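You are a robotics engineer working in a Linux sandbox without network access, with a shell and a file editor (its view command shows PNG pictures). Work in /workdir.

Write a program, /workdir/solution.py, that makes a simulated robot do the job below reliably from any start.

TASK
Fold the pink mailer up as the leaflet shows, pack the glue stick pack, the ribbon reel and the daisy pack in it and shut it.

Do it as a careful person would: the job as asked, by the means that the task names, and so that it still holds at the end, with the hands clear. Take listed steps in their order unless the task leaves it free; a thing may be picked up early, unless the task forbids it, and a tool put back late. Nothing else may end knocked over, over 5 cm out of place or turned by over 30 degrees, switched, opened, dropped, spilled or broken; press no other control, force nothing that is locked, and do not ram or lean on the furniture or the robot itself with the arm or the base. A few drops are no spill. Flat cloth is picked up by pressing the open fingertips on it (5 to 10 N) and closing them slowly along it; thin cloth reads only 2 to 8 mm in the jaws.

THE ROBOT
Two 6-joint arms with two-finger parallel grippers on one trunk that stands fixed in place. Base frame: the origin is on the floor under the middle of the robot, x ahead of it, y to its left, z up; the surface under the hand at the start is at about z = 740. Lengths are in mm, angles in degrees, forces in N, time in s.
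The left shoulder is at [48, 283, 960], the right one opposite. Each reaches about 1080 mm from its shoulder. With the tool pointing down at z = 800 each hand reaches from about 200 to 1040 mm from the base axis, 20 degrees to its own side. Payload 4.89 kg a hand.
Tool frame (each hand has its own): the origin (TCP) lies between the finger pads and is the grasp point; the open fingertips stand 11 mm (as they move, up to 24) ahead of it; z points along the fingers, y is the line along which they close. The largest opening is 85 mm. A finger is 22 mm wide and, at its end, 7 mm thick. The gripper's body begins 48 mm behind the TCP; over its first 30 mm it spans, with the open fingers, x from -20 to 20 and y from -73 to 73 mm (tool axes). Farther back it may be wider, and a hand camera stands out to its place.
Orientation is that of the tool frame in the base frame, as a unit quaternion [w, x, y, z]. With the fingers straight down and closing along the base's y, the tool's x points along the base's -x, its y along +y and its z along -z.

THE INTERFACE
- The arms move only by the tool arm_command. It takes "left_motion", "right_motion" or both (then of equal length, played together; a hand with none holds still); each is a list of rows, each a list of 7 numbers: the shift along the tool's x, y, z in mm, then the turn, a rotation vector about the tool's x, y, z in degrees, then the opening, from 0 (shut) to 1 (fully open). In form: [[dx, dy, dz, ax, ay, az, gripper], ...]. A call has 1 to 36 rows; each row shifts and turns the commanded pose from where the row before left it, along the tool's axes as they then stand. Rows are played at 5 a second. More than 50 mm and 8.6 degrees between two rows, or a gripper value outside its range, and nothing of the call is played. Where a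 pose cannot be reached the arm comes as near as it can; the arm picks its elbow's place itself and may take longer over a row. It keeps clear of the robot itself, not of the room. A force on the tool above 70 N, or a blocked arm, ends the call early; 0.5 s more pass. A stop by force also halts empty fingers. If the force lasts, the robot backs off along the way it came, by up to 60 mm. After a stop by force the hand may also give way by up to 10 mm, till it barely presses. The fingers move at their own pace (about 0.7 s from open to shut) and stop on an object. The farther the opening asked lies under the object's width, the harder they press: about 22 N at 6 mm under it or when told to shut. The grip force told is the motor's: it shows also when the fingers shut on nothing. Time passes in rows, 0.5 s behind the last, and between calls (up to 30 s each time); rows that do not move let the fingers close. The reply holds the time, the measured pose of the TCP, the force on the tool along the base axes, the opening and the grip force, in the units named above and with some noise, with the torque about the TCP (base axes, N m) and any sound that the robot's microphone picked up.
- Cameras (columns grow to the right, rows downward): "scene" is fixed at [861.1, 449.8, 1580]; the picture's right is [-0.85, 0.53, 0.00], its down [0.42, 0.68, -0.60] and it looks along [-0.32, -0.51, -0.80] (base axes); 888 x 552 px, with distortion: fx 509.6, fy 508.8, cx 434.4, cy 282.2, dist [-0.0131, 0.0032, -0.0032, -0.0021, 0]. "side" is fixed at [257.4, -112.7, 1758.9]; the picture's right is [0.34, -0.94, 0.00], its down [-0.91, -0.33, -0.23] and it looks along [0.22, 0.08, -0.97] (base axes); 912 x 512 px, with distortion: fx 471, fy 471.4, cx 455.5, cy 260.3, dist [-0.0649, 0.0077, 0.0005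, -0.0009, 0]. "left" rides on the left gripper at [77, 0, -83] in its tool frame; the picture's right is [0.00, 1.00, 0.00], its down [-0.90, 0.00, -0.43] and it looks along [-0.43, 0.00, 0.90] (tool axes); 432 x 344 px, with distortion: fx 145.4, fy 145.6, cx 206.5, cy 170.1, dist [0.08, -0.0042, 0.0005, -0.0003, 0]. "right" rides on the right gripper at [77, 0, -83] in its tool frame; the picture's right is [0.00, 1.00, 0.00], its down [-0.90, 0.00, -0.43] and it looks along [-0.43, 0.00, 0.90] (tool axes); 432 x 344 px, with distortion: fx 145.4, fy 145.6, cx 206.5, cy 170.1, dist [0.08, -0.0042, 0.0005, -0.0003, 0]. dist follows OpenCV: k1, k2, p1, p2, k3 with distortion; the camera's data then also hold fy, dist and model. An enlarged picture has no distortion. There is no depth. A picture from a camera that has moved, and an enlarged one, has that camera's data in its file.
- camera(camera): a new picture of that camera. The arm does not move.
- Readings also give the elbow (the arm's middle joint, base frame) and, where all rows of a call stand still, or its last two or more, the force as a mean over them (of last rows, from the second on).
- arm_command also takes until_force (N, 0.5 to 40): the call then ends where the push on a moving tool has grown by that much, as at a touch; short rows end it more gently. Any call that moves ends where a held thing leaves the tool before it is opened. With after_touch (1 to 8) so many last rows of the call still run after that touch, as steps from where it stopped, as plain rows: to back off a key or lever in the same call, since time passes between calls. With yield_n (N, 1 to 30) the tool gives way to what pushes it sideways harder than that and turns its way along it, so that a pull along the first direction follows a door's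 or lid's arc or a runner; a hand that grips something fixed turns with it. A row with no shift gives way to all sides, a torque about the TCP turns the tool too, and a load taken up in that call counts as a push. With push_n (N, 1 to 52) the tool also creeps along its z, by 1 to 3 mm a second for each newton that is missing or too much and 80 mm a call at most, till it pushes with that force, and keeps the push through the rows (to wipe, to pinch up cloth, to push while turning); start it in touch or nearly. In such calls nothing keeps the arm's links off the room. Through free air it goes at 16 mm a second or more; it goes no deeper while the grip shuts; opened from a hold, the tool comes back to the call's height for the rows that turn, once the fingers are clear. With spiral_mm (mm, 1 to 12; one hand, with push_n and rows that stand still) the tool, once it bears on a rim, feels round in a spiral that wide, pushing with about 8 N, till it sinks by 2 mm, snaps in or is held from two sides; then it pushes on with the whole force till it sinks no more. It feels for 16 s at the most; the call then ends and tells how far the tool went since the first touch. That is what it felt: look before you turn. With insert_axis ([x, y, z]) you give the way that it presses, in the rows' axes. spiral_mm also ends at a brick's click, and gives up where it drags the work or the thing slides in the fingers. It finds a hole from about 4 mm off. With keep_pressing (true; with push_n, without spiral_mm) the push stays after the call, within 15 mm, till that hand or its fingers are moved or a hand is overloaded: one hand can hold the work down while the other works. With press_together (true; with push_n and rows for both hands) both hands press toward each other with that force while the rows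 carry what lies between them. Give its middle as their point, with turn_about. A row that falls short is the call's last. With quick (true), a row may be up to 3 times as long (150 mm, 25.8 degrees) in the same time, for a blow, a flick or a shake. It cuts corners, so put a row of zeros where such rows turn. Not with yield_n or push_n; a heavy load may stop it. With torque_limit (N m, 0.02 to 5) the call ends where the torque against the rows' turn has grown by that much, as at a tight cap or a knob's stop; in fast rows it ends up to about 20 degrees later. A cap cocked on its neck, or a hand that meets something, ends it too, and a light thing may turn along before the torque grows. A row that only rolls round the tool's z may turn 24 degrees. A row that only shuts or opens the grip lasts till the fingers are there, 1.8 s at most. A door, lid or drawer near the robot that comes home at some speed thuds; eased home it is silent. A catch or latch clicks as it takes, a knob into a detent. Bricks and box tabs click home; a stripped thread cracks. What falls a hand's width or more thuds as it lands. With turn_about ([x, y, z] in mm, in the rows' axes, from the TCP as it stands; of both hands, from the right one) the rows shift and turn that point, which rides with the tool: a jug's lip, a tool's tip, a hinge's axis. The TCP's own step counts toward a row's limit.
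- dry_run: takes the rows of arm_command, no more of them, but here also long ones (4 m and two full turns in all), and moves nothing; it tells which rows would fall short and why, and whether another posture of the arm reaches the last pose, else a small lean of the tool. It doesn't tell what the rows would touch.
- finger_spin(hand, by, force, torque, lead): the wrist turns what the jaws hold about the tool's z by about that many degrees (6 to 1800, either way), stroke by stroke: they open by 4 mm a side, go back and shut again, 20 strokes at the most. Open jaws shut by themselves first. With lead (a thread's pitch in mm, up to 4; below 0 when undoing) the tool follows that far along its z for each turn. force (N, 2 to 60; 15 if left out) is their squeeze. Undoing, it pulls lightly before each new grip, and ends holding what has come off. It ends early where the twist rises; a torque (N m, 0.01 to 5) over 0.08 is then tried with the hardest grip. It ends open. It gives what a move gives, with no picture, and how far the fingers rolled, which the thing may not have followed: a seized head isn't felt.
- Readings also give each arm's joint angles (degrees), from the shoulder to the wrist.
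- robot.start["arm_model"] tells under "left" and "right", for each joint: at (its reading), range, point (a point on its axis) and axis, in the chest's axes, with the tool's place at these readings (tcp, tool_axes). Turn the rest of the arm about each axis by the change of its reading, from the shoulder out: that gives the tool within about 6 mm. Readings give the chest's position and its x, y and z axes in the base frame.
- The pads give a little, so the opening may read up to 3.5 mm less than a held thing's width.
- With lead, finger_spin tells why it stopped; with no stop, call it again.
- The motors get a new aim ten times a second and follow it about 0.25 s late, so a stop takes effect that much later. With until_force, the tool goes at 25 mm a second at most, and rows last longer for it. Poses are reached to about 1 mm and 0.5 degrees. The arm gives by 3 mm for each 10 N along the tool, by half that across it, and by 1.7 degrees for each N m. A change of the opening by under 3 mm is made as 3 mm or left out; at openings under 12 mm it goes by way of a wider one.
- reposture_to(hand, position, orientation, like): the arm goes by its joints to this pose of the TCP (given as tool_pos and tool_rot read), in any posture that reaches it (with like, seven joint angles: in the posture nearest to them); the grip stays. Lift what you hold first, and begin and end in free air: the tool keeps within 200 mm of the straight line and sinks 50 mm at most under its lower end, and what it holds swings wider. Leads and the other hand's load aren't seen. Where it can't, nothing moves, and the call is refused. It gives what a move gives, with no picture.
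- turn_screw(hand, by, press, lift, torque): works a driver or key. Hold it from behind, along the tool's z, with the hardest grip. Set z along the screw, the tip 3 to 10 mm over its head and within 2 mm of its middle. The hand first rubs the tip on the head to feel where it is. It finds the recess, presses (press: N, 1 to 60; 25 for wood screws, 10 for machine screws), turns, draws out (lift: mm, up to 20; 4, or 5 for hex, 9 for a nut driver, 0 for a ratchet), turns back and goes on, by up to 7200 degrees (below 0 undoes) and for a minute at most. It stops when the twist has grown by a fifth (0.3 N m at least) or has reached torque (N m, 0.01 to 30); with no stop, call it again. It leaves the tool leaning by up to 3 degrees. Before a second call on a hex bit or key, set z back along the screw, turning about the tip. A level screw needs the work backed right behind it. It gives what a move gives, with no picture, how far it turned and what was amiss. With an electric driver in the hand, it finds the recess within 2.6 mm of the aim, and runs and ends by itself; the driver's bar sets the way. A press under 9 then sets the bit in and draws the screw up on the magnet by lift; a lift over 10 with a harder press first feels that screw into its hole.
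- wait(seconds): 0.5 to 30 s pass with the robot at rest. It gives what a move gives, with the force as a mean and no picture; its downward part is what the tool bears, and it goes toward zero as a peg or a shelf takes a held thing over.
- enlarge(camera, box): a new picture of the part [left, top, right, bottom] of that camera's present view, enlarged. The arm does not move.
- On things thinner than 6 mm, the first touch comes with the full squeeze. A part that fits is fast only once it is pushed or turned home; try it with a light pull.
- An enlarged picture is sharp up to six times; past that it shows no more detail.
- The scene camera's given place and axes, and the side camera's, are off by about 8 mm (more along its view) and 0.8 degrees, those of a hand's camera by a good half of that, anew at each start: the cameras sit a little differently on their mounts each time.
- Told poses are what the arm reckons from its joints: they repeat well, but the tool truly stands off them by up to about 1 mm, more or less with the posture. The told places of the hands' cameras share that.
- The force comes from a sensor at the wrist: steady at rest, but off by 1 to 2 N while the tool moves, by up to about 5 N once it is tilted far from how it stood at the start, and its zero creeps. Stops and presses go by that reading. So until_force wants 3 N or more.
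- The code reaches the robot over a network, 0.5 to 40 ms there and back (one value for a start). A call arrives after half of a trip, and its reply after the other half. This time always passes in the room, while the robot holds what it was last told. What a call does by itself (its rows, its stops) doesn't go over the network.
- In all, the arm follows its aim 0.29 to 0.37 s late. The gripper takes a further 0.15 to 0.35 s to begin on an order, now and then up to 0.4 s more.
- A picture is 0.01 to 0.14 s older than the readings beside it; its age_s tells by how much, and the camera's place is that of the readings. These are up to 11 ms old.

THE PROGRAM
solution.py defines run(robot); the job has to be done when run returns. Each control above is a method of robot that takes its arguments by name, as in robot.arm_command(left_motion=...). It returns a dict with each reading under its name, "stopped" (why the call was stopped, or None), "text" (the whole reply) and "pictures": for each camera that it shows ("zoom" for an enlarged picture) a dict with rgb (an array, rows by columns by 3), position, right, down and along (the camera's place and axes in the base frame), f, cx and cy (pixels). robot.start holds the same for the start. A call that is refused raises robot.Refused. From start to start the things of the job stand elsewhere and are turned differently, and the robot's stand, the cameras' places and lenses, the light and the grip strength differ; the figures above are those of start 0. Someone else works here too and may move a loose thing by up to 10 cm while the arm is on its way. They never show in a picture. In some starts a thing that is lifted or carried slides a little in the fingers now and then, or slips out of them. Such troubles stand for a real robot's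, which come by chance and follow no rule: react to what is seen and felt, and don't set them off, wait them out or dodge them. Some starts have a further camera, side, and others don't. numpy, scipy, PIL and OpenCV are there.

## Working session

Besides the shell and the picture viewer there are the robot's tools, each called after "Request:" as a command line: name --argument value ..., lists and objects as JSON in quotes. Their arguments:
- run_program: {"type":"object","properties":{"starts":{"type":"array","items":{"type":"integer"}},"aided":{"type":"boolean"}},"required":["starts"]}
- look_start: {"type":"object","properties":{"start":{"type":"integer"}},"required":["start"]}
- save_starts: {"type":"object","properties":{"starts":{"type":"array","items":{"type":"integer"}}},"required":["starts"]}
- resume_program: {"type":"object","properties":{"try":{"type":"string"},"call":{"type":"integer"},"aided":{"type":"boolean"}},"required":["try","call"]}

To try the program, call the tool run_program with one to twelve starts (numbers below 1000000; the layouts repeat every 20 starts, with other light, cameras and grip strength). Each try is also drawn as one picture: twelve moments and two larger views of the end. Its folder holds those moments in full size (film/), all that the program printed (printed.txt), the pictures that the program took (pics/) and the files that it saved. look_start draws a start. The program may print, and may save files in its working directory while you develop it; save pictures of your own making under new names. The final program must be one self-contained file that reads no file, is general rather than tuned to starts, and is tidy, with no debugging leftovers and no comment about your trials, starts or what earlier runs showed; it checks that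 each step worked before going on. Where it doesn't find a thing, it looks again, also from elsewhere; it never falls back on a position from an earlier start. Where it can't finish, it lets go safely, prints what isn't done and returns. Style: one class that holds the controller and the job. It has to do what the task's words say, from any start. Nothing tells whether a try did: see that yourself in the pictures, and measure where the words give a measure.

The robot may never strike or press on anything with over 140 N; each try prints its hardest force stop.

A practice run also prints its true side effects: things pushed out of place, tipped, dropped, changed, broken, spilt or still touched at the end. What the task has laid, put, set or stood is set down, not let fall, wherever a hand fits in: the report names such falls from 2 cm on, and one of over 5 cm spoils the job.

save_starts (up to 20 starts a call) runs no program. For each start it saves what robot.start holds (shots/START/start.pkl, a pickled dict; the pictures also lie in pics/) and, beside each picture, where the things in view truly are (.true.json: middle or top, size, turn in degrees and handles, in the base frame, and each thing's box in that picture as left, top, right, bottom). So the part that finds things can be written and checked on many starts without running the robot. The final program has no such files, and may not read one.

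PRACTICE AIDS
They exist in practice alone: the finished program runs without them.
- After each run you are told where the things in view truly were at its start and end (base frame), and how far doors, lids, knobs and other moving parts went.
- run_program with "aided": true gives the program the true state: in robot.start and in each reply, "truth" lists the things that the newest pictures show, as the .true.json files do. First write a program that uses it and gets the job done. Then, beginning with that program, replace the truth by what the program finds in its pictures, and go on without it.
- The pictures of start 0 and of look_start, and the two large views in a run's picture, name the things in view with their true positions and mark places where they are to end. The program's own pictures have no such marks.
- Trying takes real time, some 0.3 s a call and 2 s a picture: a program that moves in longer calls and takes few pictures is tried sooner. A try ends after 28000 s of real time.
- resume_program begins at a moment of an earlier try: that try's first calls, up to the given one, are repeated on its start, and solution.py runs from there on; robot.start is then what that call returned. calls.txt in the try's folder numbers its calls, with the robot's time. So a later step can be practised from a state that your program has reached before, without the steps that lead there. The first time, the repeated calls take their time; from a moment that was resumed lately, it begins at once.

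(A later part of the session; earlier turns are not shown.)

```bash
cd /workdir; sed -n 1,430p src/e_job.py
```

```text
    def look_around(self, shift=0):
        """Views from two stations over the mailer, with the hands turned differently."""
        x = np.clip(place(self.pose, 60 * Y)[0], 540, 740) + shift
        height = 1060 if self.angles.get("back") else 1000
        self.travel({hand: (np.array([x, 130 * side, height]), frame(-Z, side * Y), 1.0)
                     for hand, side in SIDE.items()})
        views = self.look()
        self.travel({hand: (np.array([x - 50, 170 * side, 1080]), frame(-Z, -X), 1.0)
                     for hand, side in SIDE.items()})
        return views + self.look()

    def survey(self):
        """Finds the flat blank, and by it how the cameras sit; then the table's free top and the goods."""
        views = [self.view(name, picture) for name, picture in self.robot.start["pictures"].items()]
        self.pose = search_mailer(views, self.pose, {}, 300, 180)
        for shift in (0, 50, -40):
            views = self.look_around(shift)
            pose = search_mailer(views, self.pose, {}, *((300, 180) if shift else (120, 30)))
            pose, _ = fit_mailer(views, pose, {}, cameras=list(self.errors))
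            confirmed, share = agreement(views, pose, {})
            if confirmed > 400 and share > 0.85:
                self.pose, self.errors = pose, {view["name"]: view["error"] for view in views}
                self.near, self.far, self.free = table_top(views, pose)
                for name in GOODS:
                    self.find(name, views)
                return
        raise RuntimeError("the flat mailer was not found")

    def locate(self, *creases, views=None):
        """Finds the mailer anew, with the angles of some creases.  Gives how far it has moved."""
        views = views or self.look()
        for span in (0, 130):
            pose = search_mailer(views, self.pose, self.angles, span, 30) if span else self.pose
            searched = dict(self.angles)
            for name in creases:
                searched[name] = search_angle(views, pose, searched, name)
            fits = [fit_mailer(views, pose, angles, creases) for angles in (self.angles, searched)[:1 + bool(creases)]]
            (pose, angles), (confirmed, share) = max(((fit, agreement(views, *fit)) for fit in fits),
                                                     key=lambda rated: rated[1][0] * rated[1][1] ** 3)
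            if confirmed > 60 and share > 0.8:
                corners = [[-95, -56, 0], [95, -56, 0], [95, 56, 0], [-95, 56, 0]]
                moved = np.linalg.norm(place(pose, corners) - place(self.pose, corners), axis=1).max()
                self.pose, self.angles = pose, angles
                return moved
        raise RuntimeError("the mailer does not look as it should")

    def spotted(self, name, views):
        """Whether one of the goods is seen lying flat on the table.  Notes its pose."""
        for view in views[::-1]:
            quality, pose = spot(view, name, (self.near + 280, 0), (320, 620), 3)
            if quality > GOOD_MATCH and not self.near_box(pose, 0):
                self.goods[name] = pose
                return True
        return False

    def find(self, name, views=()):
        """Looks for one of the goods on the whole table, from further places if need be."""
        self.goods.pop(name, None)
        if not (self.spotted(name, views) or any(self.spotted(name, self.look_around(x)) for x in (0, 80, -40))):
            raise RuntimeError(f"the {name} was not found")

    def sight(self, hand, name):
        """Looks at one of the goods from above.  Tells whether it lies where it was thought to."""
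        before = self.goods[name]
        quality, pose = spot(self.view(hand), name, before[:2], 130, 1.5)
        if quality < GOOD_MATCH:
            self.move({hand: self.shifted(hand, 150 * Z)})
            self.find(name, self.look())
            return False
        self.goods[name] = pose
        return np.linalg.norm(pose[:2] - before[:2]) < 4 and abs((pose[2] - before[2] + 45) % 90 - 45) < 5

    # ------------------------------------------------------------ the goods

    def grip_on(self, name, height=0):
        """The hand and the waypoint for one of the goods, with the fingers clear of the others."""
        x, y, yaw = self.goods[name]
        width = GOODS[name][1]
        hand = "left" if y > 0 else "right"
        tilt = np.clip((stretch(hand, (x, y)) - UPRIGHT_REACH) / 3, 0, 25)
        inward = unit([*(FIRST_JOINT * [1, SIDE[hand]] - (x, y)), 0])
        others = [rim_on_table(other, pose) for other, pose in self.goods.items() if other != name]

        def merit(camera):
            fingers = (x, y) + np.outer([-1, 1], np.cross(Z, camera)[:2]) * (width / 2 + 15)
            room = min([np.linalg.norm(points[:, None] - fingers, axis=2).min() for points in others] + [25])
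            return room + 4 * camera @ inward

        period = {"ribbon reel": 15, "daisy pack": 90}.get(name, 180)
        camera = max((rot(Z, yaw + turn) @ X for turn in range(0, 360, period)), key=merit)
        axes = lean(camera * np.sign(camera @ inward), tilt, camera)
        tip = np.array([x, y, TABLE + height + GRIP_HEIGHT + 11 * sin(tilt)])
        return hand, (tip - axes[:, 2] * finger_reach(width / STROKE), axes, (width + 22) / STROKE)

    def holds(self, hand, name):
        return abs(self.width(hand) - GOODS[name][1] + 1) < 5

    def expect_load(self):
        hand, name, _ = self.carried
        if not self.holds(hand, name):
            raise RuntimeError(f"the {name} slipped from the fingers")
        return hand, name

    def near_box(self, point, margin):
        """Whether a point of the table lies within a margin of the box, once that stands."""
        x, y, _ = self.local([*point[:2], TABLE])
        return "back" in self.angles and abs(x) < 101 + margin and abs(y) < 58 + margin

    def pick(self, name):
        """Takes one of the goods off the table, following it if it has been moved.  Gives the hand."""
        hand, height = None, 130
        for _ in range(9):
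            if self.near_box(self.goods[name], 85):
                raise RuntimeError(f"the {name} lies too near the box")
            wanted, (position, axes, _) = self.grip_on(name, height)
            if wanted != hand:
                self.stand_by()
                hand = wanted
            self.travel({hand: (position, axes, 1.0)})
            steady = self.sight(hand, name)
            if steady and height < 130:
                grip = self.grip_on(name)[1]
                self.move({hand: self.grip_on(name, 22)[1]}, 20)
                self.move({hand: grip}, 10, until_force=10)
                if np.linalg.norm(self.measured(hand)[0] - grip[0]) < 4:
                    self.move({hand: (*grip[:2], (GOODS[name][1] - 10) / STROKE)}, hold=4)
                    if self.holds(hand, name):
                        self.carried, self.packer = (hand, name, grip), hand
                        self.move({hand: self.shifted(hand, 30 * Z)}, 15)
                        return hand
                self.move({hand: self.shifted(hand, opening=1.0)}, hold=2)
                self.move({hand: self.shifted(hand, 70 * Z)})
            height = 130 if self.measured(hand)[0][2] > TABLE + 200 else 65
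        raise RuntimeError(f"the {name} could not be gripped")

    def set_down(self, position, axes):
        """Lowers what is carried until it rests, a little under a TCP position at the latest, and lets go."""
        hand, name = self.expect_load()
        closed = self.aim[hand][2]
        self.move({hand: (position + 18 * Z, axes, closed)}, 20)
        self.move({hand: (position - 2 * Z, axes, closed)}, 5, until_force=4)
        if self.measured(hand)[0][2] > position[2] + 12:
            raise RuntimeError(f"something is in the way of the {name}")
        self.move({hand: self.shifted(hand, opening=(GOODS[name][1] + 5) / STROKE)}, hold=3)
        self.carried = None
        self.move({hand: self.shifted(hand, 90 * Z)}, 20)

    def handy(self, name, places, taken):
        """Which places leave one of the goods within easy reach and clear of some points."""
        gaps = cKDTree(taken).query(places)[0] - np.hypot(*GOODS[name][:2]) / 2
        reach = np.minimum(stretch("left", places), stretch("right", places))
        return (gaps > 12) & (abs(places[..., 1]) > 230) & (reach < UPRIGHT_REACH)

    def put_aside(self, name, taken):
        """Moves one of the goods to the nearest free place where it is handy."""
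        hand = self.pick(name)
        here, (position, axes, _) = self.goods[name], self.carried[2]
        fit = np.all([self.handy(name, self.free + 18 * np.array(way), taken) for way in AROUND], 0)
        fit &= (self.free[:, 1] * SIDE[hand] > 0) & (abs(self.free[:, 1]) < 500)
        for other, pose in self.goods.items():
            if other != name:
                fit &= np.linalg.norm(self.free - pose[:2], axis=1) > 60 + (GOODS[name][0] + GOODS[other][0]) / 2
        if not fit.any():
            raise RuntimeError(f"there is no room for the {name}")
        there = min(self.free[fit], key=lambda point: np.linalg.norm(point - here[:2]))
        position = position + [*(there - here[:2]), 0]
        self.move({hand: (position + 30 * Z, axes, self.aim[hand][2])}, 30)
        self.set_down(position, axes)
        self.goods[name] = np.r_[there, here[2]]

    def slide_box(self, aside=0):
        """Slides the finished box by a side wall to its place, or some mm left of it, unless it stands there."""
        target = self.work_poses()[1] + aside * Y
        if np.linalg.norm((target - self.pose)[:2]) > 35 or abs(wrap(target[2] - self.pose[2])) > 12:
            hand = "left" if aside + self.pose[1] > 0 else "right"
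            self.stand_by()
            self.hold_wall(hand, 44)
            self.pose = target
            self.move({hand: self.at_wall(hand, 44)}, 20, 5, 1)
            self.move({hand: self.at_wall(hand, 44, 0.3)}, hold=3)
            self.move({hand: self.at_wall(hand, 110, 0.3)})
            self.stand_by()
            self.locate("lid")

    def sweep(self, *places):
        """Brushes through places (x, z) on the packer's side, to lay flat what stands or leans there."""
        hand, side = self.packer, -SIDE[self.packer]
        path = [self.at([side * x, -8, z], frame(-Z, side * X)) for x, z in ((places[0][0], 130), *places)]
        self.travel({hand: path[0]})
        self.move({hand: path[1:]}, 10, until_force=8)
        self.move({hand: self.shifted(hand, 90 * Z)})
        self.stand_by()
        self.locate("lid")

    def peek(self, name):
        """Looks into the box: whether one of the goods is in it, and whether it sticks out over a wall."""
        self.travel({self.packer: self.at([0, 10, 190], frame(-Z, -Y))})
        shown = colour_in_box(self.view(self.packer), self.pose, name)
        inside = abs(shown[:, 0]) < 92
        seen = 4 * inside.sum() > AREA_IN_BOX[name]
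        if seen and name == "ribbon reel":
            self.reel = shown.mean(0)
        return seen, 4 * np.sum(~inside) > 400

    def retrieve(self, name):
        """Finds a thing that has slipped, laying it flat if it stands or leans.  Tells if it is in the box."""
        for tries, shift in enumerate((0, 0, 80, -40)):
            seen, propped = self.peek(name)
            if not (seen and propped) and self.spotted(name, self.look_around(shift)):
                return False
            if seen and not propped:
                return True
            self.stand_by()
            if seen or tries % 2:
                self.sweep((155, 71), (70, 71), (70, 44), (25, 44))
            else:
                self.slide_box(-110 * SIDE[self.packer])
                self.sweep((145, 42), (290, 42))
        raise RuntimeError(f"the {name} was not found")

    def place_in_box(self, name):
        """Where a thing's underside is to lie: the long pack's on the floor, the reel's on that pack, and the
        daisies' beside the reel, or on it if it has come to lie in the middle."""
        if name == "glue stick pack":
            return 0, 0, 12
        if name == "ribbon reel":
            return -35, 0, 19
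        x, y = self.reel
        return (x, y, 37) if abs(x) < 26 else (-np.sign(x) * np.clip(68 - abs(x), 33, 38), 0, 19)

    def lay_in(self, name):
        """Carries one of the goods low over the table to the box, lifts it over the wall and sets it down."""
        self.stand_by()
        self.locate("lid")
        if self.near_box(self.goods[name], 90):
            self.slide_box(-110 * np.sign(self.goods[name][1]))
        box = place(self.pose, mailer_rims(self.angles)[0])[:, :2]
        if not self.handy(name, self.goods[name][:2], box):
            self.put_aside(name, box)
        self.slide_box()
        hand = self.pick(name)
        if self.aim[hand][1][2, 2] > -cos(4):
            self.set_down(*self.carried[2][:2])
            return self.lay_in(name)
        side, closed = -SIDE[hand], self.aim[hand][2]
        axes = frame(-Z, side * X if GOODS[name][0] > STROKE else -Y)

        def over(x, y, bottom):
            return (*self.at([x, y, bottom + GRIP_HEIGHT], axes, GOODS[name][1] / STROKE)[:2], closed)

        x, y, z = self.place_in_box(name)
        self.travel({hand: over(side * 220, -8, 30)})
        self.expect_load()
        self.move({hand: [over(side * 180, -8, 82), over(x, -8, 82), over(x, y, z + 31)]}, 49)
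        self.set_down(*over(x, y, z)[:2])
        del self.goods[name]
        self.move({hand: over(x, -20, 150)})

    def pack(self, name):
        """Brings one of the goods into the box and sees that it is there."""
        if name in self.goods or not self.retrieve(name):
            self.lay_in(name)
            if self.peek(name) != (True, False):
                raise RuntimeError(f"the {name} does not lie in the box")
        self.slide_box()

    # ------------------------------------------------------------ making room

    def work_poses(self):
        """Where the mailer is to lie for its back wall (sideways) and for the rest (lid away)."""
        side = SIDE[self.holder]
        return (np.array([np.clip(600, self.near + 110, self.far - 270), 90 * side, 90 + 90 * side]),
                np.array([np.clip(600, self.near + 100, self.far - 190), 0, -90]))

    def route(self, target):
        """Poses that lead to a target; the turn comes last where it would sweep the far side's things."""
        outline = mailer_rims(self.angles)[0]
        poses = poses_between(self.pose, target)
        if max(place(pose, outline)[:, 0].max() for pose in poses) > self.far - 15:
            shift = place(target, 60 * Y) - place(self.pose, 60 * Y)
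            poses = poses_between(self.pose, self.pose + shift) + poses_between(self.pose + shift, target)
        return poses

    def make_room(self):
        """Shares out the hands' parts, and clears the goods from the ways of the blank and the hands."""
        self.holder = "right" if abs(wrap(self.pose[2])) < 90 else "left"
        self.helper = OTHER[self.holder]
        for name in GOODS.keys() - self.goods.keys():
            self.find(name)
        sideways, away = self.work_poses()
        outline = mailer_rims({})[0]
        low = outline[outline[:, 1] < 120]
        taken = np.vstack([place(pose, outline) for pose in [self.pose] + self.route(sideways)]
                          + [place(pose, low) for pose in poses_between(sideways, away)]
                          + [place(self.pose, [[x, -145, 0] for x in (-40, 0, 40)]),
                             place(away, [[x, y, 0] for x in range(-390, 391, 20) for y in (-35, 25)])])[:, :2]
        for name in sorted(GOODS, key=lambda name: -abs(self.goods[name][1])):
            if not self.handy(name, self.goods[name][:2], taken):
                self.put_aside(name, taken)

    def stand_by(self, *hands):
        """Takes these hands, or both, up and to their own sides."""
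        hands = [hand for hand in hands or SIDE if np.linalg.norm(self.aim[hand][0] - self.parked(hand)[0]) > 5]
        if hands:
            self.travel({hand: [self.shifted(hand, max(0, 900 - self.aim[hand][0][2]) * Z), self.parked(hand)]
                         for hand in hands})

    # ------------------------------------------------------------ the front wall

    def at_front(self, angle, rise=0, opening=0.0, reach=30.5):
        """The holder's waypoint on the front wall, when that stands at an angle."""
        side, swing = -SIDE[self.holder], rot(X, 90 - angle)
        return self.at([55 * side, -56.5, 1.5 + rise] + swing @ Z * reach,
                       swing @ lean(side * X, 15, -side * X), opening)

    def pinches(self, hand, least=1.5, most=5.5):
        return self.aim[hand][2] == 0 and least < self.width(hand) < most

    def expect_card(self, hand, what):
        if not self.pinches(hand):
            raise RuntimeError(f"the {what} is not between the fingers")

    def hold_blank(self):
        """Presses the helper's open fingers on the base, following the blank if it has been moved."""
        axes = lean(Y, 28, Y)
        for _ in range(4):
            self.make_room()
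            self.stand_by(self.holder)
            self.travel({self.helper: [self.at([0, 32, 150], axes, 1), self.at([0, 32, 50], axes, 1)]})
            if self.locate("front") < 12:
                self.move({self.helper: self.at([0, 32, 8], axes, 1)}, 20, hold=1)
                for force in (15, 40):
                    self.press(self.helper, force, (0, -0.3, -1), keep_pressing=True)
                if self.locate("front") < 12:
                    return
            self.move({self.helper: self.shifted(self.helper, 100 * Z)})
        raise RuntimeError("the blank does not lie still")

    def raise_front(self):
        """Levers the front wall up by its edge, pushes it upright from behind and pinches it."""
        self.hold_blank()
        hand, side = self.holder, -SIDE[self.holder]
        axes, edge, hinge, table = lean(Y, 1, -Y), -11 * X, -56.5, 0

        def at(y, z):
            return self.at([28 * side, y, z], axes, 0, edge)

        def arc(angle, radius, drop=0):
            return at(hinge - radius * cos(angle), table + radius * sin(angle) - drop)

        self.travel({hand: [at(-126, 110), at(-126, 70)]})
        if self.angles["front"] < 12:
            self.move({hand: at(-125, 2)}, 20, hold=1)
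            self.press(hand, 3, rows=4)
            self.move({hand: (self.measured(hand)[0] + 0.6 * Z, self.measured(hand)[1], 0)})
            for _ in range(4):
                self.press(hand, 17, Y, rows=6)
                if self.force(hand) @ rot(Z, self.pose[2]) @ Y < -12:
                    break
            _, y, table = self.tip(hand, edge)
            if abs(y + 119.4) > 7:
                raise RuntimeError("the front wall's edge was not felt")
            hinge = y + 62.9
            self.move({hand: [arc(angle, 58.4) for angle in (3, 7, 11, *range(15, 51, 5))]}, hold=1)
        self.move({hand: [at(-123, 44), at(-123, 9)]}, 15)
        self.move({hand: [arc(angle, 62.9, 15) for angle in range(22, 55, 8)] + [at(-78, 40), at(-60, 42)]},
                  10, hold=1)
        self.angles["front"] = 35
        grip = lean(side * X, 15, -side * X)
        if stretch(hand, place(self.pose, [130 * side, -85, 0])) > UPRIGHT_REACH + 20:
            grip = lean(side * X, -5, -side * X)
        self.travel({hand: [at(-105, 42), at(-110, 75), self.at([65 * side, -85, 75], grip, 0.8)]})
        self.move({hand: [self.at([55 * side, y, 31], grip, opening)
                          for y, opening in ((-85, 0.8), (-70, 0.6), (-56, 0.45))]}, 15)
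        self.move({hand: [self.at([55 * side, y, 32], grip, opening)
                          for y, opening in ((-53.5, 0.3), (-53.5, 0.2), (-55.5, 0.1), (-56.5, 0))]}, hold=4)
        self.expect_card(hand, "front wall")
        self.angles["front"] = 90
        self.move({self.helper: self.at([0, 65, 75], lean(Y, 28, Y), 1)})
        self.travel({self.helper: self.parked(self.helper)})

    def hold_front(self):
        """Pinches the front wall, unless it is held already, and sets it upright."""
        hand = self.holder
        if not self.pinches(hand):
            angle = np.clip(self.angles["front"], 40, 90)
            self.travel({hand: [self.at_front(angle, 50, 0.45, 95), self.at_front(angle, 0, 0.45, 80)]})
            self.move({hand: self.at_front(angle, 0, 0.45)}, 20)
            self.move({hand: self.at_front(angle)}, hold=4)
            self.expect_card(hand, "front wall")
            self.move({hand: [self.at_front(a) for a in np.linspace(angle, 90, 6)[1:]]}, hold=1)
            self.angles["front"] = 90

    def release_front(self, angle, opening=0.3):
        self.move({self.holder: self.at_front(angle, 0, opening)}, hold=2)
        self.move({self.holder: self.at_front(angle, 0, opening, 90)})
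        self.angles["front"] = 50

    def check_front_grip(self, *creases):
        """Takes a new grip on the front wall if the mailer has shifted in the fingers."""
        for _ in range(3):
            self.expect_card(self.holder, "front wall")
            self.locate(*creases)
            position, axes, _ = self.at_front(90)
            if steps_between(self.measured(self.holder), (position, axes), 4, 3) == 1:
                return
            self.move({self.holder: self.shifted(self.holder, opening=0.3)}, hold=2)
            self.move({self.holder: self.shifted(self.holder, back=60)}, hold=2)
            self.angles["front"] = 50
            self.locate("front", *creases)
            self.hold_front()
        raise RuntimeError("the front wall does not sit square in the fingers")

    def carry(self, target, *creases):
        """Slides the mailer over the table to a pose, by its front wall."""
        self.hold_front()
        position, axes, _ = self.aim[self.holder]
        path = [(place(pose, self.local(position)), rot(Z, pose[2] - self.pose[2]) @ axes, 0.0)
                for pose in self.route(target)]
        self.pose = target
        self.move({self.holder: path}, hold=2)
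        self.check_front_grip(*creases)

    # ------------------------------------------------------------ the back wall

    def under_lid(self, angle, radius, tilt):
        """The helper's waypoint with its fingertips' edge at polar coordinates about the back crease."""
        return self.at([0, 56.5 + radius * cos(angle), radius * sin(angle)], lean(Y, tilt, Y), 0, -11 * X)
```

```bash
cd /workdir; sed -n 431,900p src/e_job.py
```

```text
    def on_back(self, angle, radius, tilt):
        """The helper's waypoint on the outside of the back wall, when that stands at an angle."""
        axes, normal = lean(Y, tilt, Y), along_lid(angle - 180)
        return self.at(against([0, 56.5, 1.5] + radius * along_lid(angle - 90) + 1.5 * normal, normal, axes), axes)

    def raise_back(self):
        """Lifts the blank to get a finger under the lid, then holds the base down and swings the lid up."""
        holder, helper = self.holder, self.helper
        self.carry(self.work_poses()[0], "back")
        self.travel({helper: [self.under_lid(22.7, 286, 60), self.under_lid(9.7, 267, 60)]})
        if self.angles["back"] < 30:
            self.move({holder: [self.at_front(90 - 58 * t, 90 * t) for t in np.linspace(0, 1, 8)[1:]]}, hold=2)
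            self.expect_card(holder, "front wall")
            self.move({helper: self.under_lid(12.7, 204.5, 60)})
            self.move({holder: [self.at_front(32 + 8 * t, 90 - 90 * t) for t in (0.25, 0.5, 0.75, 1)]}, 25)
            self.release_front(40)
            axes = lean(-Y, 20, -Y)
            self.travel({holder: [self.at([0, -50, 110], axes, 1), self.at([0, -15, 50], axes, 1)]})
            self.move({holder: self.at([0, -12, 8], axes, 1)}, 15)
            self.press(holder, 30, (0, 0.2, -1), keep_pressing=True)
            swing = [20, 32, 44, 56, 68, 80, 92, 92, 78, 64, 50, 36]
            self.move({helper: [self.under_lid(a, 202, np.interp(a, [56, 80], [60, 55])) for a in swing]}, 25, 6, 1)
            self.angles["back"] = 42
            self.move({holder: self.at([0, -35, 100], axes, 1)}, hold=1)
            self.locate("front", "back")
            if self.angles["back"] < 25:
                raise RuntimeError("the back wall did not come up")
            self.hold_front()
        else:
            self.move({helper: self.under_lid(25, 202, 60)})
        self.move({helper: [self.under_lid(*p) for p in ((50, 200, 60), (62, 195, 60), (74, 160, 58), (84, 110, 54))]
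                   + [self.on_back(95, 55, 48)]}, 20, hold=1)
        self.crease_back()

    def crease_back(self):
        """Folds the back wall far over and holds it there, so that it springs back no farther than upright."""
        holder, helper = self.holder, self.helper
        self.move({holder: [self.at_front(angle) for angle in (78, 66, 54, 42, 32)],
                   helper: [self.on_back(angle, 52, tilt)
                            for angle, tilt in ((99, 48), (104, 47), (112, 45), (124, 40), (138, 35))]}, 15, hold=1)
        for angle in (150, 158, 165):
            self.move({helper: self.on_back(angle, 50, 24)}, hold=3)
        self.wait(20)
        self.move({helper: [self.on_back(*p) for p in ((135, 52, 35), (120, 52, 42), (100, 52, 48), (70, 55, 55))]
                   + [self.under_lid(39, 95, 55)]}, 20)
        self.move({holder: [self.at_front(angle) for angle in (43, 55, 65, 75, 83, 90)],
                   helper: self.shifted(helper, back=60)})
        self.stand_by(helper)
        self.angles.update({"back": 89, "left back ear": -30, "right back ear": -30})
        self.check_front_grip("back")
        if self.angles["back"] < 82:
            raise RuntimeError("the back wall does not stay upright")

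    # ------------------------------------------------------------ the ears and the side walls

    def on_ear(self, hand, end, angle, back=0, aside=0):
        """The waypoint that holds the back (end 1) or front (end -1) ear of the hand's side at an angle."""
        side = -SIDE[hand]
        along = np.array([side * cos(angle), -end * sin(angle), 0])
        normal = np.array([side * sin(angle), end * cos(angle), 0])
        if end > 0:
            bearing = np.interp(angle, [0, 60, 90, 160], [-35, -5, 12, 65])
            toward = np.array([side * cos(bearing), -sin(bearing), 0])
            axes = lean(toward, np.interp(angle, [70, 160], [40, 25]), toward)
            height = np.interp(angle, [0, 60, 100], [12, 16, 12])
        else:
            axes, height = lean([side, np.interp(angle, [70, 160], [0, 0.5]), 0], 15, side * X), 27
        tip = against([95 * side, 56.5 * end, height] + 36 * along + 1.5 * normal, normal, axes, 9 - end)
        return self.at(tip + end * aside * Y - back * axes[:, 2], axes)

    def fold_ears(self, hand):
        """Sweeps both ears of a side far in, so that they spring back to about square."""
        for end, name, first, aside in ((1, "back", -45, 30), (-1, "front", 0, 22)):
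            self.travel({hand: [self.on_ear(hand, end, first, back, 22) for back in (130, 70)]})
            self.move({hand: [self.on_ear(hand, end, first, 0, aside)]
                       + [self.on_ear(hand, end, angle) for angle in range(first, 166, 15)]}, 20, hold=10)
            self.move({hand: [self.on_ear(hand, end, angle) for angle in range(150, 70, -15)]
                       + [self.on_ear(hand, end, 75, 90)]}, 25)
            self.angles[f"{hand} {name} ear"] = 88

    def at_wall(self, hand, height=14, opening=0.0, tilt=0):
        """The waypoint astride the hand's side wall, with the box tipped about that wall's foot."""
        side = -SIDE[hand]
        swing, foot = rot(Y, side * tilt), side * 100 * X
        return self.at(foot + swing @ ([side * 95, -5, height] - foot), swing @ frame(-Z, -Y), opening)

    def beside_wall(self, hand, x, z, tilt, opening=0.0, finger=-1):
        """The waypoint with the inner (1) or outer (-1) fingertip at a place on the hand's side of the mailer."""
        side = -SIDE[hand]
        return self.at([side * x, -5, z], lean(side * X, tilt, -Y), opening,
                       finger * side * (STROKE * opening / 2 + 3) * Y)

    def fold_side(self, hand, lifting):
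        """Gets a finger under a side flap while the other hand lifts the mailer along a path,
        raises the flap and rolls it over the ears."""
        at, other = partial(self.beside_wall, hand), OTHER[hand]

        def around(angle, radius, opening=0.0):
            return at(98 + radius * cos(angle), radius * sin(angle), 60, opening, 1)

        if self.angles.get(f"{hand} outer", 0) < 25:
            self.clicks = 0
            self.fold_ears(hand)
            self.travel({hand: [at(250, 110, 60, 0, 1), at(255, 22, 60, 0, 1)]})
            self.move({other: lifting[1:]}, hold=1)
            if not self.pinches(other, most=11):
                raise RuntimeError("the mailer slipped from the fingers")
            self.move({hand: at(212, 22, 60, 0, 1)})
            self.move({other: lifting[-2::-1]})
            self.move({hand: [around(20, 112), around(32, 108), around(45, 104), around(55, 102, 0.5),
                              at(135, 92, 60, 0.5, 1)]}, 12, 6, 1)
        else:
            self.travel({hand: [at(230, 110, 60, 0.5), at(175, 35, 60, 0.5)]})
        self.move({hand: [at(115, 48, 60, 0.5), at(103, 48, 60, 0.5)]}, 12, 6, 1)
        self.angles.update({f"{hand} outer": 50, f"{hand} top": 57, f"{hand} inner": 35})
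        self.move({hand: [at(103, z, tilt, 0.5) for z, tilt in ((50, 40), (50, 20), (48, 0))]}, 12, 6, 1)
        self.seat_wall(hand)

    def seat_wall(self, hand):
        """Pinches a rolled wall, so that its two tabs find their slots, and presses it down till both click."""
        for _ in range(3):
            self.move({hand: [self.beside_wall(hand, 103, z, 0, opening)
                              for z, opening in ((40, 0.38), (30, 0.33), (20, 0.33), (14, 0.3))]}, 12, 6, 1)
            for height, hold in ((14, 4), (20, 2), (2, 3), (13, 1)):
                self.move({hand: self.at_wall(hand, height)}, hold=hold)
            if not self.pinches(hand, 6, 10.5):
                raise RuntimeError(f"the {hand} wall is not between the fingers")
            if self.clicks < 2:
                self.move({hand: self.at_wall(hand, 14, 0.3)}, hold=3)
                self.move({hand: self.at_wall(hand, 80, 0.3)})
                self.press_tops([hand])
            if self.clicks >= 2:
                self.angles.update({f"{hand} {part}": 90 for part in ("outer", "top", "inner")})
                return
            self.move({hand: [self.beside_wall(hand, 112, z, 0, 0.7) for z in (100, 50)]}, 15)
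        raise RuntimeError(f"the {hand} wall's tabs did not click home")

    def press_tops(self, hands):
        self.move({hand: self.at_wall(hand, 85) for hand in hands}, hold=3)
        self.move({hand: [self.at_wall(hand, height) for height in (70, 66, 63, 60, 57)] for hand in hands}, 10, hold=3)
        self.move({hand: self.at_wall(hand, 110) for hand in hands}, hold=1)

    def hold_wall(self, hand, height=14):
        """Pinches a finished side wall, unless it is held already."""
        if not self.pinches(hand, 6, 10.5):
            self.travel({hand: [self.at_wall(hand, 150, 0.4), self.at_wall(hand, 95, 0.4)]})
            self.move({hand: self.at_wall(hand, height, 0.4)}, 25)
            self.move({hand: self.at_wall(hand, height)}, hold=4)
            if not self.pinches(hand, 6, 10.5):
                raise RuntimeError(f"the {hand} wall is not between the fingers")

    def first_side(self):
        self.carry(self.work_poses()[1], "back")
        self.fold_side(self.helper, [self.at_front(90 - 55 * t, 70 * t * t) for t in np.linspace(0, 1, 7)])

    def second_side(self):
        if self.pinches(self.holder):
            self.release_front(90)
            self.move({self.holder: self.at_front(90, 0, 0, 150)}, hold=1)
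            self.angles["front"] = 90
        self.hold_wall(self.helper)
        self.fold_side(self.holder, [self.at_wall(self.helper, tilt=tilt) for tilt in range(0, 13, 2)])

    def flatten_tops(self):
        """Lets both side walls go and presses their tops level."""
        held = [hand for hand in SIDE if self.pinches(hand, 6, 10.5)]
        if held:
            self.move({hand: self.at_wall(hand, 14, 0.3) for hand in held}, hold=3)
            self.move({hand: self.at_wall(hand, 80, 0.3) for hand in held})
        self.travel({hand: self.at_wall(hand, 90) for hand in SIDE})
        self.locate()
        self.press_tops(SIDE)

    # ------------------------------------------------------------ the lid

    def at_flap(self, lid, flap, opening=0.0, reach=20):
        """The helper's waypoint on the tuck flap at these angles of lid and flap."""
        side, along = -SIDE[self.helper], along_lid(lid + flap)
        return self.at(LID_HINGE + 35 * side * X + LID_LENGTH * along_lid(lid) + reach * along,
                       frame(-along, side * X), opening)

    def crease_flap(self):
        """Folds the tuck flap over and leaves the lid leaning back, out of the goods' way."""
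        holder, helper = self.holder, self.helper
        self.locate("lid", "flap")
        lid, flap = self.angles["lid"], self.angles["flap"]
        self.hold_wall(holder, 25)
        above = self.at_flap(lid, flap, 0.6, 85)
        self.travel({helper: [self.at([-SIDE[helper] * 190, -20, 290], frame(-Z, -SIDE[helper] * X), 0.6), above]})
        self.move({helper: self.at_flap(lid, flap, 0.6)}, 25)
        self.move({helper: self.at_flap(lid, flap)}, hold=4)
        self.expect_card(helper, "tuck flap")
        folding = [(-10, 10), (-20, 20), (-30, 30), (-40, 45), (-50, 65), (-55, 85), (-55, 100), (-55, 112)]
        self.move({helper: [self.at_flap(*angles) for angles in folding if angles[1] > flap]}, 20, hold=2)
        self.expect_card(helper, "tuck flap")
        self.move({helper: [self.at_flap(*angles) for angles in ((-45, 95), (-35, 75), (-24, 55))]}, 20, hold=1)
        self.angles.update(lid=-24, flap=56)
        self.move({helper: self.at_flap(-24, 55, 0.4)}, hold=3)
        self.move({helper: self.at_flap(-24, 55, 0.4, 90), holder: self.at_wall(holder, 25, 0.3)}, hold=2)
        self.move({holder: self.at_wall(holder, 95, 0.3)})
        self.stand_by()
        self.locate("lid", "flap")
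        if self.angles["flap"] < 35 or self.angles["lid"] > -12:
            raise RuntimeError("the tuck flap did not keep its fold")

    def at_wing(self, hand, lid, wing, opening=0.0, back=0):
        """The waypoint on the hand's lid wing at these angles of lid and wing."""
        side, along = -SIDE[hand], along_lid(lid)
        across = side * X * cos(wing) + along_lid(lid + 90) * sin(wing)
        body = along * cos(24) + across * sin(24)
        return self.at(LID_HINGE + 87 * side * X + 67 * along + 37 * across + back * body,
                       frame(-body, across), opening)

    def astride(self, lid, flap, on_lid, on_flap, back=0):
        """The holder's waypoint with one fingertip on the lid and one on the flap, some mm from their crease."""
        crease = LID_HINGE + LID_LENGTH * along_lid(lid)
        a = crease - on_lid * along_lid(lid) + 1.5 * along_lid(lid - 90)
        b = crease + on_flap * along_lid(lid + flap) + 1.5 * along_lid(lid + flap - 90)
        down = np.cross(X, unit(b - a))
        down *= -np.sign(down[2])
        return self.at((a + b) / 2 - back * down, frame(down, -SIDE[self.holder] * X),
                       min(1, np.linalg.norm(b - a) / STROKE))

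    def leave_wing(self, hand):
        outward = -Y - SIDE[hand] * X
        self.move({hand: self.at_wing(hand, 44, 90, 0.17)}, hold=3)
        self.move({hand: self.at_wing(hand, 44, 90, 0.17, 55)}, 20)
        self.travel({hand: self.at([-SIDE[hand] * 170, -90, 170], lean(outward, 35, outward), 0.17)})

    def tuck_wings(self):
        """Folds both wings in and leans the lid forward till their lower parts are between the walls."""
        def both(*states):
            return {hand: [self.at_wing(hand, *state) for state in states] for hand in SIDE}

        lid = self.angles["lid"]
        wing = np.mean([self.angles.get(f"{hand} wing", 0) for hand in SIDE])
        self.travel(both((lid, wing, 0.6, 80)))
        self.move(both((lid, wing, 0.6)), 25)
        self.move(both((lid, wing)), hold=4)
        for hand in SIDE:
            self.expect_card(hand, f"{hand} wing")
        self.move(both(*np.linspace((lid, wing), (-5, 96), 9)[1:]), hold=1)
        self.angles.update({"left wing": 48, "right wing": 48})
        self.move(both((2, 96), (10, 96), (18, 96), (26, 96), (35, 94), (44, 91)), hold=1)
        for hand in SIDE:
            self.expect_card(hand, f"{hand} wing")

    def tuck_flap(self):
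        """Takes lid and flap between the fingers and bends the flap in behind the front wall."""
        hand, side = self.holder, -SIDE[self.holder]
        lid, flap = max(44, self.angles["lid"] - 4), self.angles["flap"] - 6
        if self.pinches(hand):
            self.leave_wing(hand)
        self.travel({hand: [self.at([side * 150, 0, 230], frame(-Z, side * X), 0.9),
                            self.astride(lid, flap, 55, 30, 60), self.astride(lid, flap, 55, 30, 15)]})
        self.move({hand: self.astride(lid + 0.5, flap + 2, 55, 30)}, 6, hold=1)
        if self.pinches(self.helper):
            self.leave_wing(self.helper)
        self.stand_by(self.helper)
        bending = [(52, 58, 55, 32), (52, 82, 60, 32), (52, 110, 62, 32), (52, 125, 62, 32), (54, 137, 60, 32)]
        lowering = [(61, 137, 60, 32), (69, 132, 60, 30)]
        easing = [(72, 100, 60, 28), (73, 80, 58, 26), (78, 45, 55, 20), (81, 35, 52, 20)]
        for stage in (bending, lowering, easing):
            self.move({hand: [self.astride(*state) for state in stage]}, 8, 4, 3)
        self.move({hand: self.shifted(hand, back=50)}, hold=2)
        self.angles.update({"lid": 75, "flap": 90, "left wing": 90, "right wing": 90})

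    def shut(self):
        """Tucks wings and flap in, unless they are in already, and presses the lid home."""
        hand = self.holder
        axes = frame(-Z, -SIDE[hand] * X)
        self.stand_by()
        self.locate("lid", "flap")
        if self.angles["lid"] < 36:
            self.tuck_wings()
        if self.angles["lid"] < 62 or self.angles["flap"] < 70:
            self.tuck_flap()
        self.travel({hand: self.at([0, -35, 140], axes)})
        self.locate("lid", "flap")
        if self.angles["lid"] < 62 or self.angles["flap"] < 70:
            raise RuntimeError("the tuck flap did not go in")
        self.move({hand: self.at([0, -35, 58], axes)}, 8, until_force=12)
        reached = self.tip(hand)[2]
        self.wait(5)
        self.move({hand: self.at([0, -35, 140], axes)}, 15)
        self.stand_by()
        self.wait(5)
        self.angles["lid"] = 90
        self.locate("lid")
        if reached > 70 or self.angles["lid"] < 82:
            raise RuntimeError("the lid does not stay shut")

    # ------------------------------------------------------------ the job

    def put_back(self):
        """Returns what is carried to where it was taken from.  Its place counts as unknown from now on."""
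        if self.carried:
            hand, name, (position, axes, _) = self.carried
            del self.goods[name]
            try:
                if self.holds(hand, name):
                    over = position + 90 * Z, axes, self.aim[hand][2]
                    self.travel({hand: [self.shifted(hand, (over[0] - self.aim[hand][0]) * Z), over]})
                    self.set_down(position, axes)
            finally:
                self.carried = None

    def let_go(self):
        self.move({hand: self.shifted(hand, opening=max(0.3, self.aim[hand][2])) for hand in SIDE}, hold=3)
        self.move({hand: self.shifted(hand, back=70 * (self.aim[hand][0][2] < 990)) for hand in SIDE}, 20)

    def withdraw(self):
        """Frees both hands and takes them away, as far as that can be done."""
        for step in (self.put_back, self.let_go, self.stand_by):
            try:
                step()
            except (RuntimeError, self.robot.Refused) as trouble:
                print(f"Trouble while withdrawing: {trouble}")

    def attempt(self, step, *creases):
        """Does a step.  After a failure it withdraws, sees how these creases stand, and begins it anew.

        A thing that slips from the fingers uses up less patience than another failure.
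        """
        patience = 12
        while patience > 0:
            try:
                if patience < 12:
                    self.locate(*creases, views=self.look_around())
                    self.stand_by()
                return step()
            except (RuntimeError, self.robot.Refused) as trouble:
                print(f"Trouble: {trouble}")
                patience -= 1 if self.carried else 4
                self.withdraw()
        raise RuntimeError("too many attempts failed")

    def run(self):
        steps = [
            ("finding the things", self.survey),
            ("the front wall", lambda: self.attempt(self.raise_front, "front")),
            ("the back wall", lambda: self.attempt(self.raise_back, "back", "front")),
            ("the first side wall", lambda: self.attempt(self.first_side, f"{self.helper} outer", "back", "front")),
            ("the second side wall", lambda: self.attempt(self.second_side, f"{self.holder} outer")),
            ("the walls' tops", lambda: self.attempt(self.flatten_tops)),
            ("the tuck flap", lambda: self.attempt(self.crease_flap, "lid", "flap")),
            *[(f"packing the {name}", lambda name=name: self.attempt(lambda: self.pack(name), "lid")) for name in GOODS],
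            ("shutting the lid", lambda: self.attempt(self.shut, "lid", "flap", "left wing", "right wing"))]
        for index, (_, step) in enumerate(steps):
            try:
                step()
            except (RuntimeError, self.robot.Refused) as trouble:
                print(f"Stopped: {trouble}. Not done: {', '.join(what for what, _ in steps[index:])}.")
                return
        print("The mailer is folded, packed and shut.")
```

```bash
cd /workdir; for d in runs/056_start*; do echo "== $d"; grep -n -E "fold_side|seat_wall" $d/log.txt | awk -F'] ' '{print}' | cut -c1-200 | grep -A4 -E "fold_side:(52[0-9]|53[0-9]|[0-9]+) .*w(4[0-9]|5[0-9])" | head -0; grep -B2 -A1 -m2 "seat_wall" $d/log.txt | cut -c1-220; done
```

```text
== runs/056_start221
[127] fold_side:1171 |l -92,-4,69 F-3,0,1 w42.8 box 2,0,2,0d,t1 LBE=91 LIW=11 LOW=90 LWT=23
[128] fold_side:1173 |l -78,-4,50 F-1,-1,5 w44.8 box 1,1,2,0d LIW=18 LWT=94
[129] seat_wall:1179 |l -83,-4,28 F7,-6,29 e13 w39.6 box 0,1,2,0d BW=86 LBE=89 LIW=63 LWT=98
[130] seat_wall:1182 |l -87,-4,28 F23,-5,26 e14 w40.4 box -3,1,2,0d
[131] seat_wall:1182 |l -88,-4,29 F21,-2,15 e10 w39.2 box -4,1,2,0d
== runs/056_start222
[118] fold_side:1171 |r 91,-6,69 F4,1,2 w43.9 box -1,1,2,0d RBE=91 RIW=11 ROW=90 RWT=26
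[119] fold_side:1173 |r 79,-6,49 F5,1,4 w44.5 box -1,1,2,0d RIW=16 RWT=97
[120] seat_wall:1179 |r 87,-4,20 F2,0,15 e6 w25.6 box -1,1,2,0d RIW=61
[121] seat_wall:1182 |r 91,-4,20 F-7,0,13 e7 w22.3 box 2,1,1,0d RBE=89 RFE=89 RIW=73 RWT=91
[122] seat_wall:1182 |r 93,-5,21 F-3,0,3 e2 w19.6 box 2,1,2,0d RIW=84 RWT=83
== runs/056_start226
[127] fold_side:1173 |r 79,-4,50 F6,-0,4 e3 w44.3 box 1,0,1,0d RIW=14 RWT=97
     * {'stopped in row 5 (right hand)': 'the held thing left the tool'}
[128] seat_wall:1179 |r 88,-3,17 F5,1,-0 w25.6 box 1,0,2,0d RIW=65
     * {'stopped in row 1 (right hand)': 'the held thing left the tool'}
[129] seat_wall:1179 |r 86,-5,14 w34.9 box 2,0,2,0d RBE=89 RWT=92
[130] seat_wall:1179 |r 88,-5,14 w26.0 box 2,0,2,0d RIW=68 RWT=94
== runs/056_start229
[132] fold_side:1171 |r 92,-4,70 F4,-0,2 w43.2 box -2,0,3,-1d,t1 RBE=91 RIW=11 ROW=90 RWT=25
[133] fold_side:1173 |r 79,-4,50 F0,-2,4 w44.4 box -2,0,2,0d RIW=16 RWT=99
[134] seat_wall:1179 |r 86,-4,17 F-3,-0,5 e3 w26.4 box -1,0,2,-1d RIW=62
     * {'stopped in row 3 (right hand)': 'the held thing left the tool'}
[135] seat_wall:1182 |r 95,-4,17 F-9,-2,7 w9.2 box -1,0,2,-1d RIW=109 RWT=71
[136] seat_wall:1182 |r 94,-4,17 F5,1,8 e3 w9.2 box -1,0,2,-1d
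== runs/056_start231
[132] fold_side:1171 |l -92,-4,69 F-4,0,3 w43.3 box 2,2,2,0d LBE=91 LIW=11 LOW=90 LWT=25
[133] fold_side:1173 |l -78,-4,50 F-1,0,4 w44.5 box 1,2,1,0d LIW=15 LWT=98
[134] seat_wall:1179 |l -84,-4,22 F6,-2,17 e8 w36.9 box 0,1,1,0d LBE=89 LFE=89 LIW=64
     * {'stopped in row 4 (left hand)': 'the held thing left the tool'}
[135] seat_wall:1182 |l -90,-3,21 F13,-3,19 w20.1 box -1,0,2,0d LIW=81 LWT=85
[136] seat_wall:1182 |l -92,-3,22 F5,1,15 e8 w18.6 box -1,0,1,0d LIW=87 LWT=81
== runs/056_start234
[119] fold_side:1173 |r 79,-5,50 F3,-1,4 w46.0 box 1,0,2,-0d RIW=15 RWT=98
     * {'stopped in row 5 (right hand)': 'the held thing left the tool'}
[120] seat_wall:1179 |r 87,-4,16 w26.4 box 1,0,2,-0d RIW=62
[121] seat_wall:1179 |r 87,-4,16 F-0,1,3 w26.4 box 1,0,2,-0d
[122] seat_wall:1182 |r 95,-5,16 F-1,-1,6 e3 w9.2 box 1,0,2,-0d RIW=109 RWT=71
== runs/056_start235
[119] fold_side:1173 |r 79,-4,49 F5,-0,4 w44.9 box -1,1,1,-0d RIW=17 RWT=95
     * {'stopped in row 5 (right hand)': 'the held thing left the tool'}
[120] seat_wall:1179 |r 87,-5,19 F4,1,-2 w26.4 box 0,1,2,-0d RIW=61 RWT=98
[121] seat_wall:1179 |r 87,-4,17 F3,-0,4 e3 w26.4 box 0,1,2,-0d
[122] seat_wall:1182 |r 96,-4,18 F2,-1,7 e4 w9.1 box 0,1,2,-0d RIW=109 RWT=71
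== runs/056_start236
[118] fold_side:1171 |r 92,-5,70 F6,0,4 w43.9 box -4,1,3,0d,t1 RBE=91 RIW=11 ROW=90 RWT=21
[119] fold_side:1173 |r 77,-5,50 F-0,0,4 e2 w45.4 box -4,1,2,0d RIW=16 RWT=95
[120] seat_wall:1179 |r 82,-5,24 F-12,-3,15 e9 w43.9 box -1,2,2,0d BW=86 RBE=89 RIW=63 RWT=98
[121] seat_wall:1182 |r 87,-6,22 F-24,-3,12 e10 w45.4 box 4,2,2,-1d,t1
[122] seat_wall:1182 |r 88,-6,29 F-19,-3,13 e9 w41.0 box 4,2,2,-1d
== runs/056_start237
[141] fold_side:1171 |l -93,-4,70 F-8,0,-1 w43.5 box 0,1,2,-0d LBE=91 LIW=11 LOW=90 LWT=26
[142] fold_side:1173 |l -79,-4,50 F-3,1,6 e2 w45.6 box -1,1,1,-0d LIW=16 LWT=95
[143] seat_wall:1179 |l -87,-4,17 F-1,0,6 e3 w27.2 box -1,1,2,-0d LIW=60 LWT=99
[144] seat_wall:1182 |l -93,-4,17 F5,-1,7 e4 w19.6 box -4,1,2,-0d LBE=89 LIW=86 LWT=81
[145] seat_wall:1182 |l -96,-4,19 w9.2 box -1,0,2,-0d LIW=109 LWT=71
== runs/056_start238
[136] fold_side:1171 |l -92,-5,70 F-5,-2,1 w43.2 box 1,2,2,-0d LBE=91 LIW=12 LOW=90 LWT=24
[137] fold_side:1173 |l -78,-5,49 w42.4 box 1,2,2,-0d LIW=21 LWT=93
[138] seat_wall:1179 |l -87,-5,15 F2,-2,3 w26.4 box -0,2,2,-0d BW=86 LIW=63 LWT=97
[139] seat_wall:1182 |l -96,-6,16 F4,-1,6 e3 w9.2 box -0,1,2,-0d LIW=110 LWT=70
[140] seat_wall:1182 |l -96,-5,18 F1,-1,-3 w9.2 box -1,1,3,-0d,t1
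== runs/056_start239
[132] fold_side:1171 |l -92,-4,70 F-5,1,-1 w43.6 box -0,1,2,-0d,t1 LBE=91 LIW=11 LOW=90 LWT=26
[133] fold_side:1173 |l -79,-5,49 w43.2 box -1,1,2,-0d,t1 LIW=21 LWT=95
[134] seat_wall:1179 |l -87,-4,17 F1,-0,8 e3 w26.4 box -0,1,2,-0d LIW=61 LWT=98
[135] seat_wall:1182 |l -96,-4,18 F-1,-1,11 e4 w9.2 box -0,1,2,-0d LIW=111 LWT=69
[136] seat_wall:1182 |l -96,-5,19 w9.2 box -1,-0,2,-0d
== runs/056_start251
[132] fold_side:1171 |l -93,-5,70 F-6,3,3 w43.6 box 2,1,2,0d LBE=91 LIW=11 LOW=90 LWT=23
[133] fold_side:1173 |l -78,-5,50 F-1,-0,3 e2 w44.9 box 2,1,1,-1d LIW=13 LWT=99
[134] seat_wall:1179 |l -86,-5,14 F4,-1,2 w25.9 box 0,1,1,-1d LBE=89 LFE=90 LIW=64
[135] seat_wall:1182 |l -95,-5,16 F5,-2,4 e2 w9.2 box 0,1,1,0d LIW=109 LWT=72
[136] seat_wall:1182 |l -95,-5,18 F2,-0,-4 w9.2 box -1,2,3,0d,t1
```

```bash
cd /workdir; grep -n -E "shut|tuck|astride|leave_wing|PRINT|withdraw|let_go|attempt|\*" runs/056_start251/log.txt | sed -n '/tuck_wings/,$p' | cut -c1-230 | head -90
```

```text
243:[261] tuck_wings:1294 |l -156,114,192 w50.9 |r 155,114,193 w50.9 box -2,3,1,0d
244:[262] tuck_wings:1295 |l -124,84,126 w50.9 |r 124,84,125 w50.9 box -2,3,1,0d
245:[263] tuck_wings:1296 |l -125,84,125 w2.9 |r 124,84,126 w2.9 box -1,2,2,0d RLW=0
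246:[264] tuck_wings:1299 |l -83,25,134 w3.1 |r 83,25,135 w3.1 box 2,2,2,1d L=-6 LLW=94 RLW=97
247:[265] tuck_wings:1301 |l -87,-17,88 F2,0,2 w3.1 |r 86,-18,86 F-2,1,3 w3.1 box 1,1,2,1d L=42 LLW=89 RLW=92
248:[266] leave_wing:1283 |r 87,-17,87 F1,3,3 w14.8 box 1,1,2,1d,t1 RLW=88
249:[267] leave_wing:1284 |r 88,-68,107 F1,2,3 w14.8 box 1,1,2,1d
250:[268] leave_wing:1285 |r 170,-89,169 w14.8 box 1,1,2,1d
251:[269] tuck_flap:1311 |r 0,-8,130 w66.8 box -0,-0,1,0d TF=60
252:[270] tuck_flap:1313 |r -0,-12,125 F1,-5,27 e10 w70.8 box -0,-0,2,0d L=44 TF=62
255:[271] leave_wing:1283 |l -88,-17,89 F-2,-2,-4 w14.8 box 0,18,1,0d L=56 TF=27
256:[272] leave_wing:1284 |l -88,-68,107 w14.8 box -3,15,1,3d L=52 TF=46
257:[273] leave_wing:1285 |l -171,-90,171 w14.8 box -3,16,1,3d TF=55
259:[275] tuck_flap:1321 |r -0,-6,97 F-1,-2,4 w46.4 box -1,24,1,0d L=62 TF=90
260:[276] tuck_flap:1321 |r 0,-13,80 F-0,1,3 w46.4 box -1,28,1,0d L=74 TF=71
261:[277] tuck_flap:1321 |r -0,-35,75 F0,1,3 w70.0 box -1,16,1,0d L=80 TF=56
262:[278] tuck_flap:1322 |r -0,-36,124 w69.6 box -1,14,1,0d L=57
263:[279] shut:1335 |r -0,-35,140 box -1,14,1,0d
264:  LOC shut:1336 moved 10.4 pose [607.6  -7.1 -91.5] agree 315 0.95 {'lid': 60, 'flap': 55}  box -0,3,1,0d 2s
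265:PRINT Trouble: the tuck flap did not go in
266:[284] let_go:1366 |l -374,-168,237 w25.9 |r 0,-45,140 w25.9 box -0,3,1,0d
267:[285] let_go:1367 |l -374,-168,237 w25.9 |r 1,-45,210 w25.9 box -0,3,1,0d
271:  LOC attempt:1386 moved 3.2 pose [610.7  -7.8 -91.4] agree 1698 0.99 {'lid': 59, 'flap': 53, 'left wing': 70, 'right wing': 100}  box -1,0,1,0d 3s
273:  LOC shut:1330 moved 2.5 pose [608.4  -8.6 -91.3] agree 611 0.98 {'lid': 60, 'flap': 55}  box -2,3,1,0d 2s
274:[302] tuck_flap:1311 |r -0,-21,123 w79.6 box -2,3,1,0d
275:[303] tuck_flap:1313 |r 0,-26,107 w79.6 box -2,3,1,0d
278:[304] tuck_flap:1321 |r 0,-6,96 w44.4 box -2,30,1,0d L=65 TF=68
279:[305] tuck_flap:1321 |r 0,-12,80 w48.8 box -1,31,1,0d L=74 TF=62
280:[306] tuck_flap:1321 |r 0,-35,76 F0,1,3 w70.3 box -1,21,1,-1d L=80 TF=56
281:[307] tuck_flap:1322 |r 0,-35,125 w70.0 box -1,19,1,0d L=59
282:[308] shut:1335 |r 0,-35,140 box -1,19,1,0d
283:  LOC shut:1336 moved 15.5 pose [623.5  -8.5 -91.6] agree 304 0.97 {'lid': 62, 'flap': 54}  box -1,3,1,1d 2s
284:PRINT Trouble: the tuck flap did not go in
285:[313] let_go:1366 |l -374,-184,238 w25.9 |r 1,-50,140 w25.9 box -1,3,1,1d
286:[314] let_go:1367 |l -374,-184,238 w25.9 |r 1,-50,211 w25.9 box -1,3,1,1d
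291:  LOC attempt:1386 moved 3.0 pose [626.3  -9.1 -91.5] agree 1688 0.99 {'lid': 61, 'flap': 53, 'left wing': 70, 'right wing': 100}  box -1,1,1,1d 3s
293:  LOC shut:1330 moved 3.1 pose [624.2 -10.1 -91.2] agree 589 0.98 {'lid': 62, 'flap': 55}  box -2,3,1,0d 1s
294:[331] tuck_flap:1311 |r 1,-23,119 w80.4 box -2,3,1,0d
295:[332] tuck_flap:1313 |r 1,-27,104 w80.4 box -2,3,1,0d
298:[333] tuck_flap:1321 |r 0,-5,96 w45.1 box -2,30,1,0d L=66 TF=65
299:[334] tuck_flap:1321 |r 0,-13,80 w48.4 box -2,30,1,0d L=74 TF=62
300:[335] tuck_flap:1321 |r 0,-35,75 F-0,1,3 w70.3 box -2,20,1,-1d L=81 TF=56
301:[336] tuck_flap:1322 |r 0,-36,124 w70.0 box -2,19,1,-1d L=60
302:[337] shut:1335 |r 0,-35,140 box -2,19,1,-1d
303:  LOC shut:1336 moved 15.7 pose [639.   -9.6 -91.7] agree 359 0.96 {'lid': 63, 'flap': 55}  box -1,4,1,-0d 2s
304:PRINT Trouble: the tuck flap did not go in
305:[342] let_go:1366 |l -375,-200,237 w25.9 |r 2,-50,140 w25.9 box -1,4,1,-0d
306:[343] let_go:1367 |l -375,-200,237 w25.9 |r 2,-49,210 w25.9 box -1,4,1,-0d
308:PRINT Stopped: too many attempts failed. Not done: shutting the lid.
```

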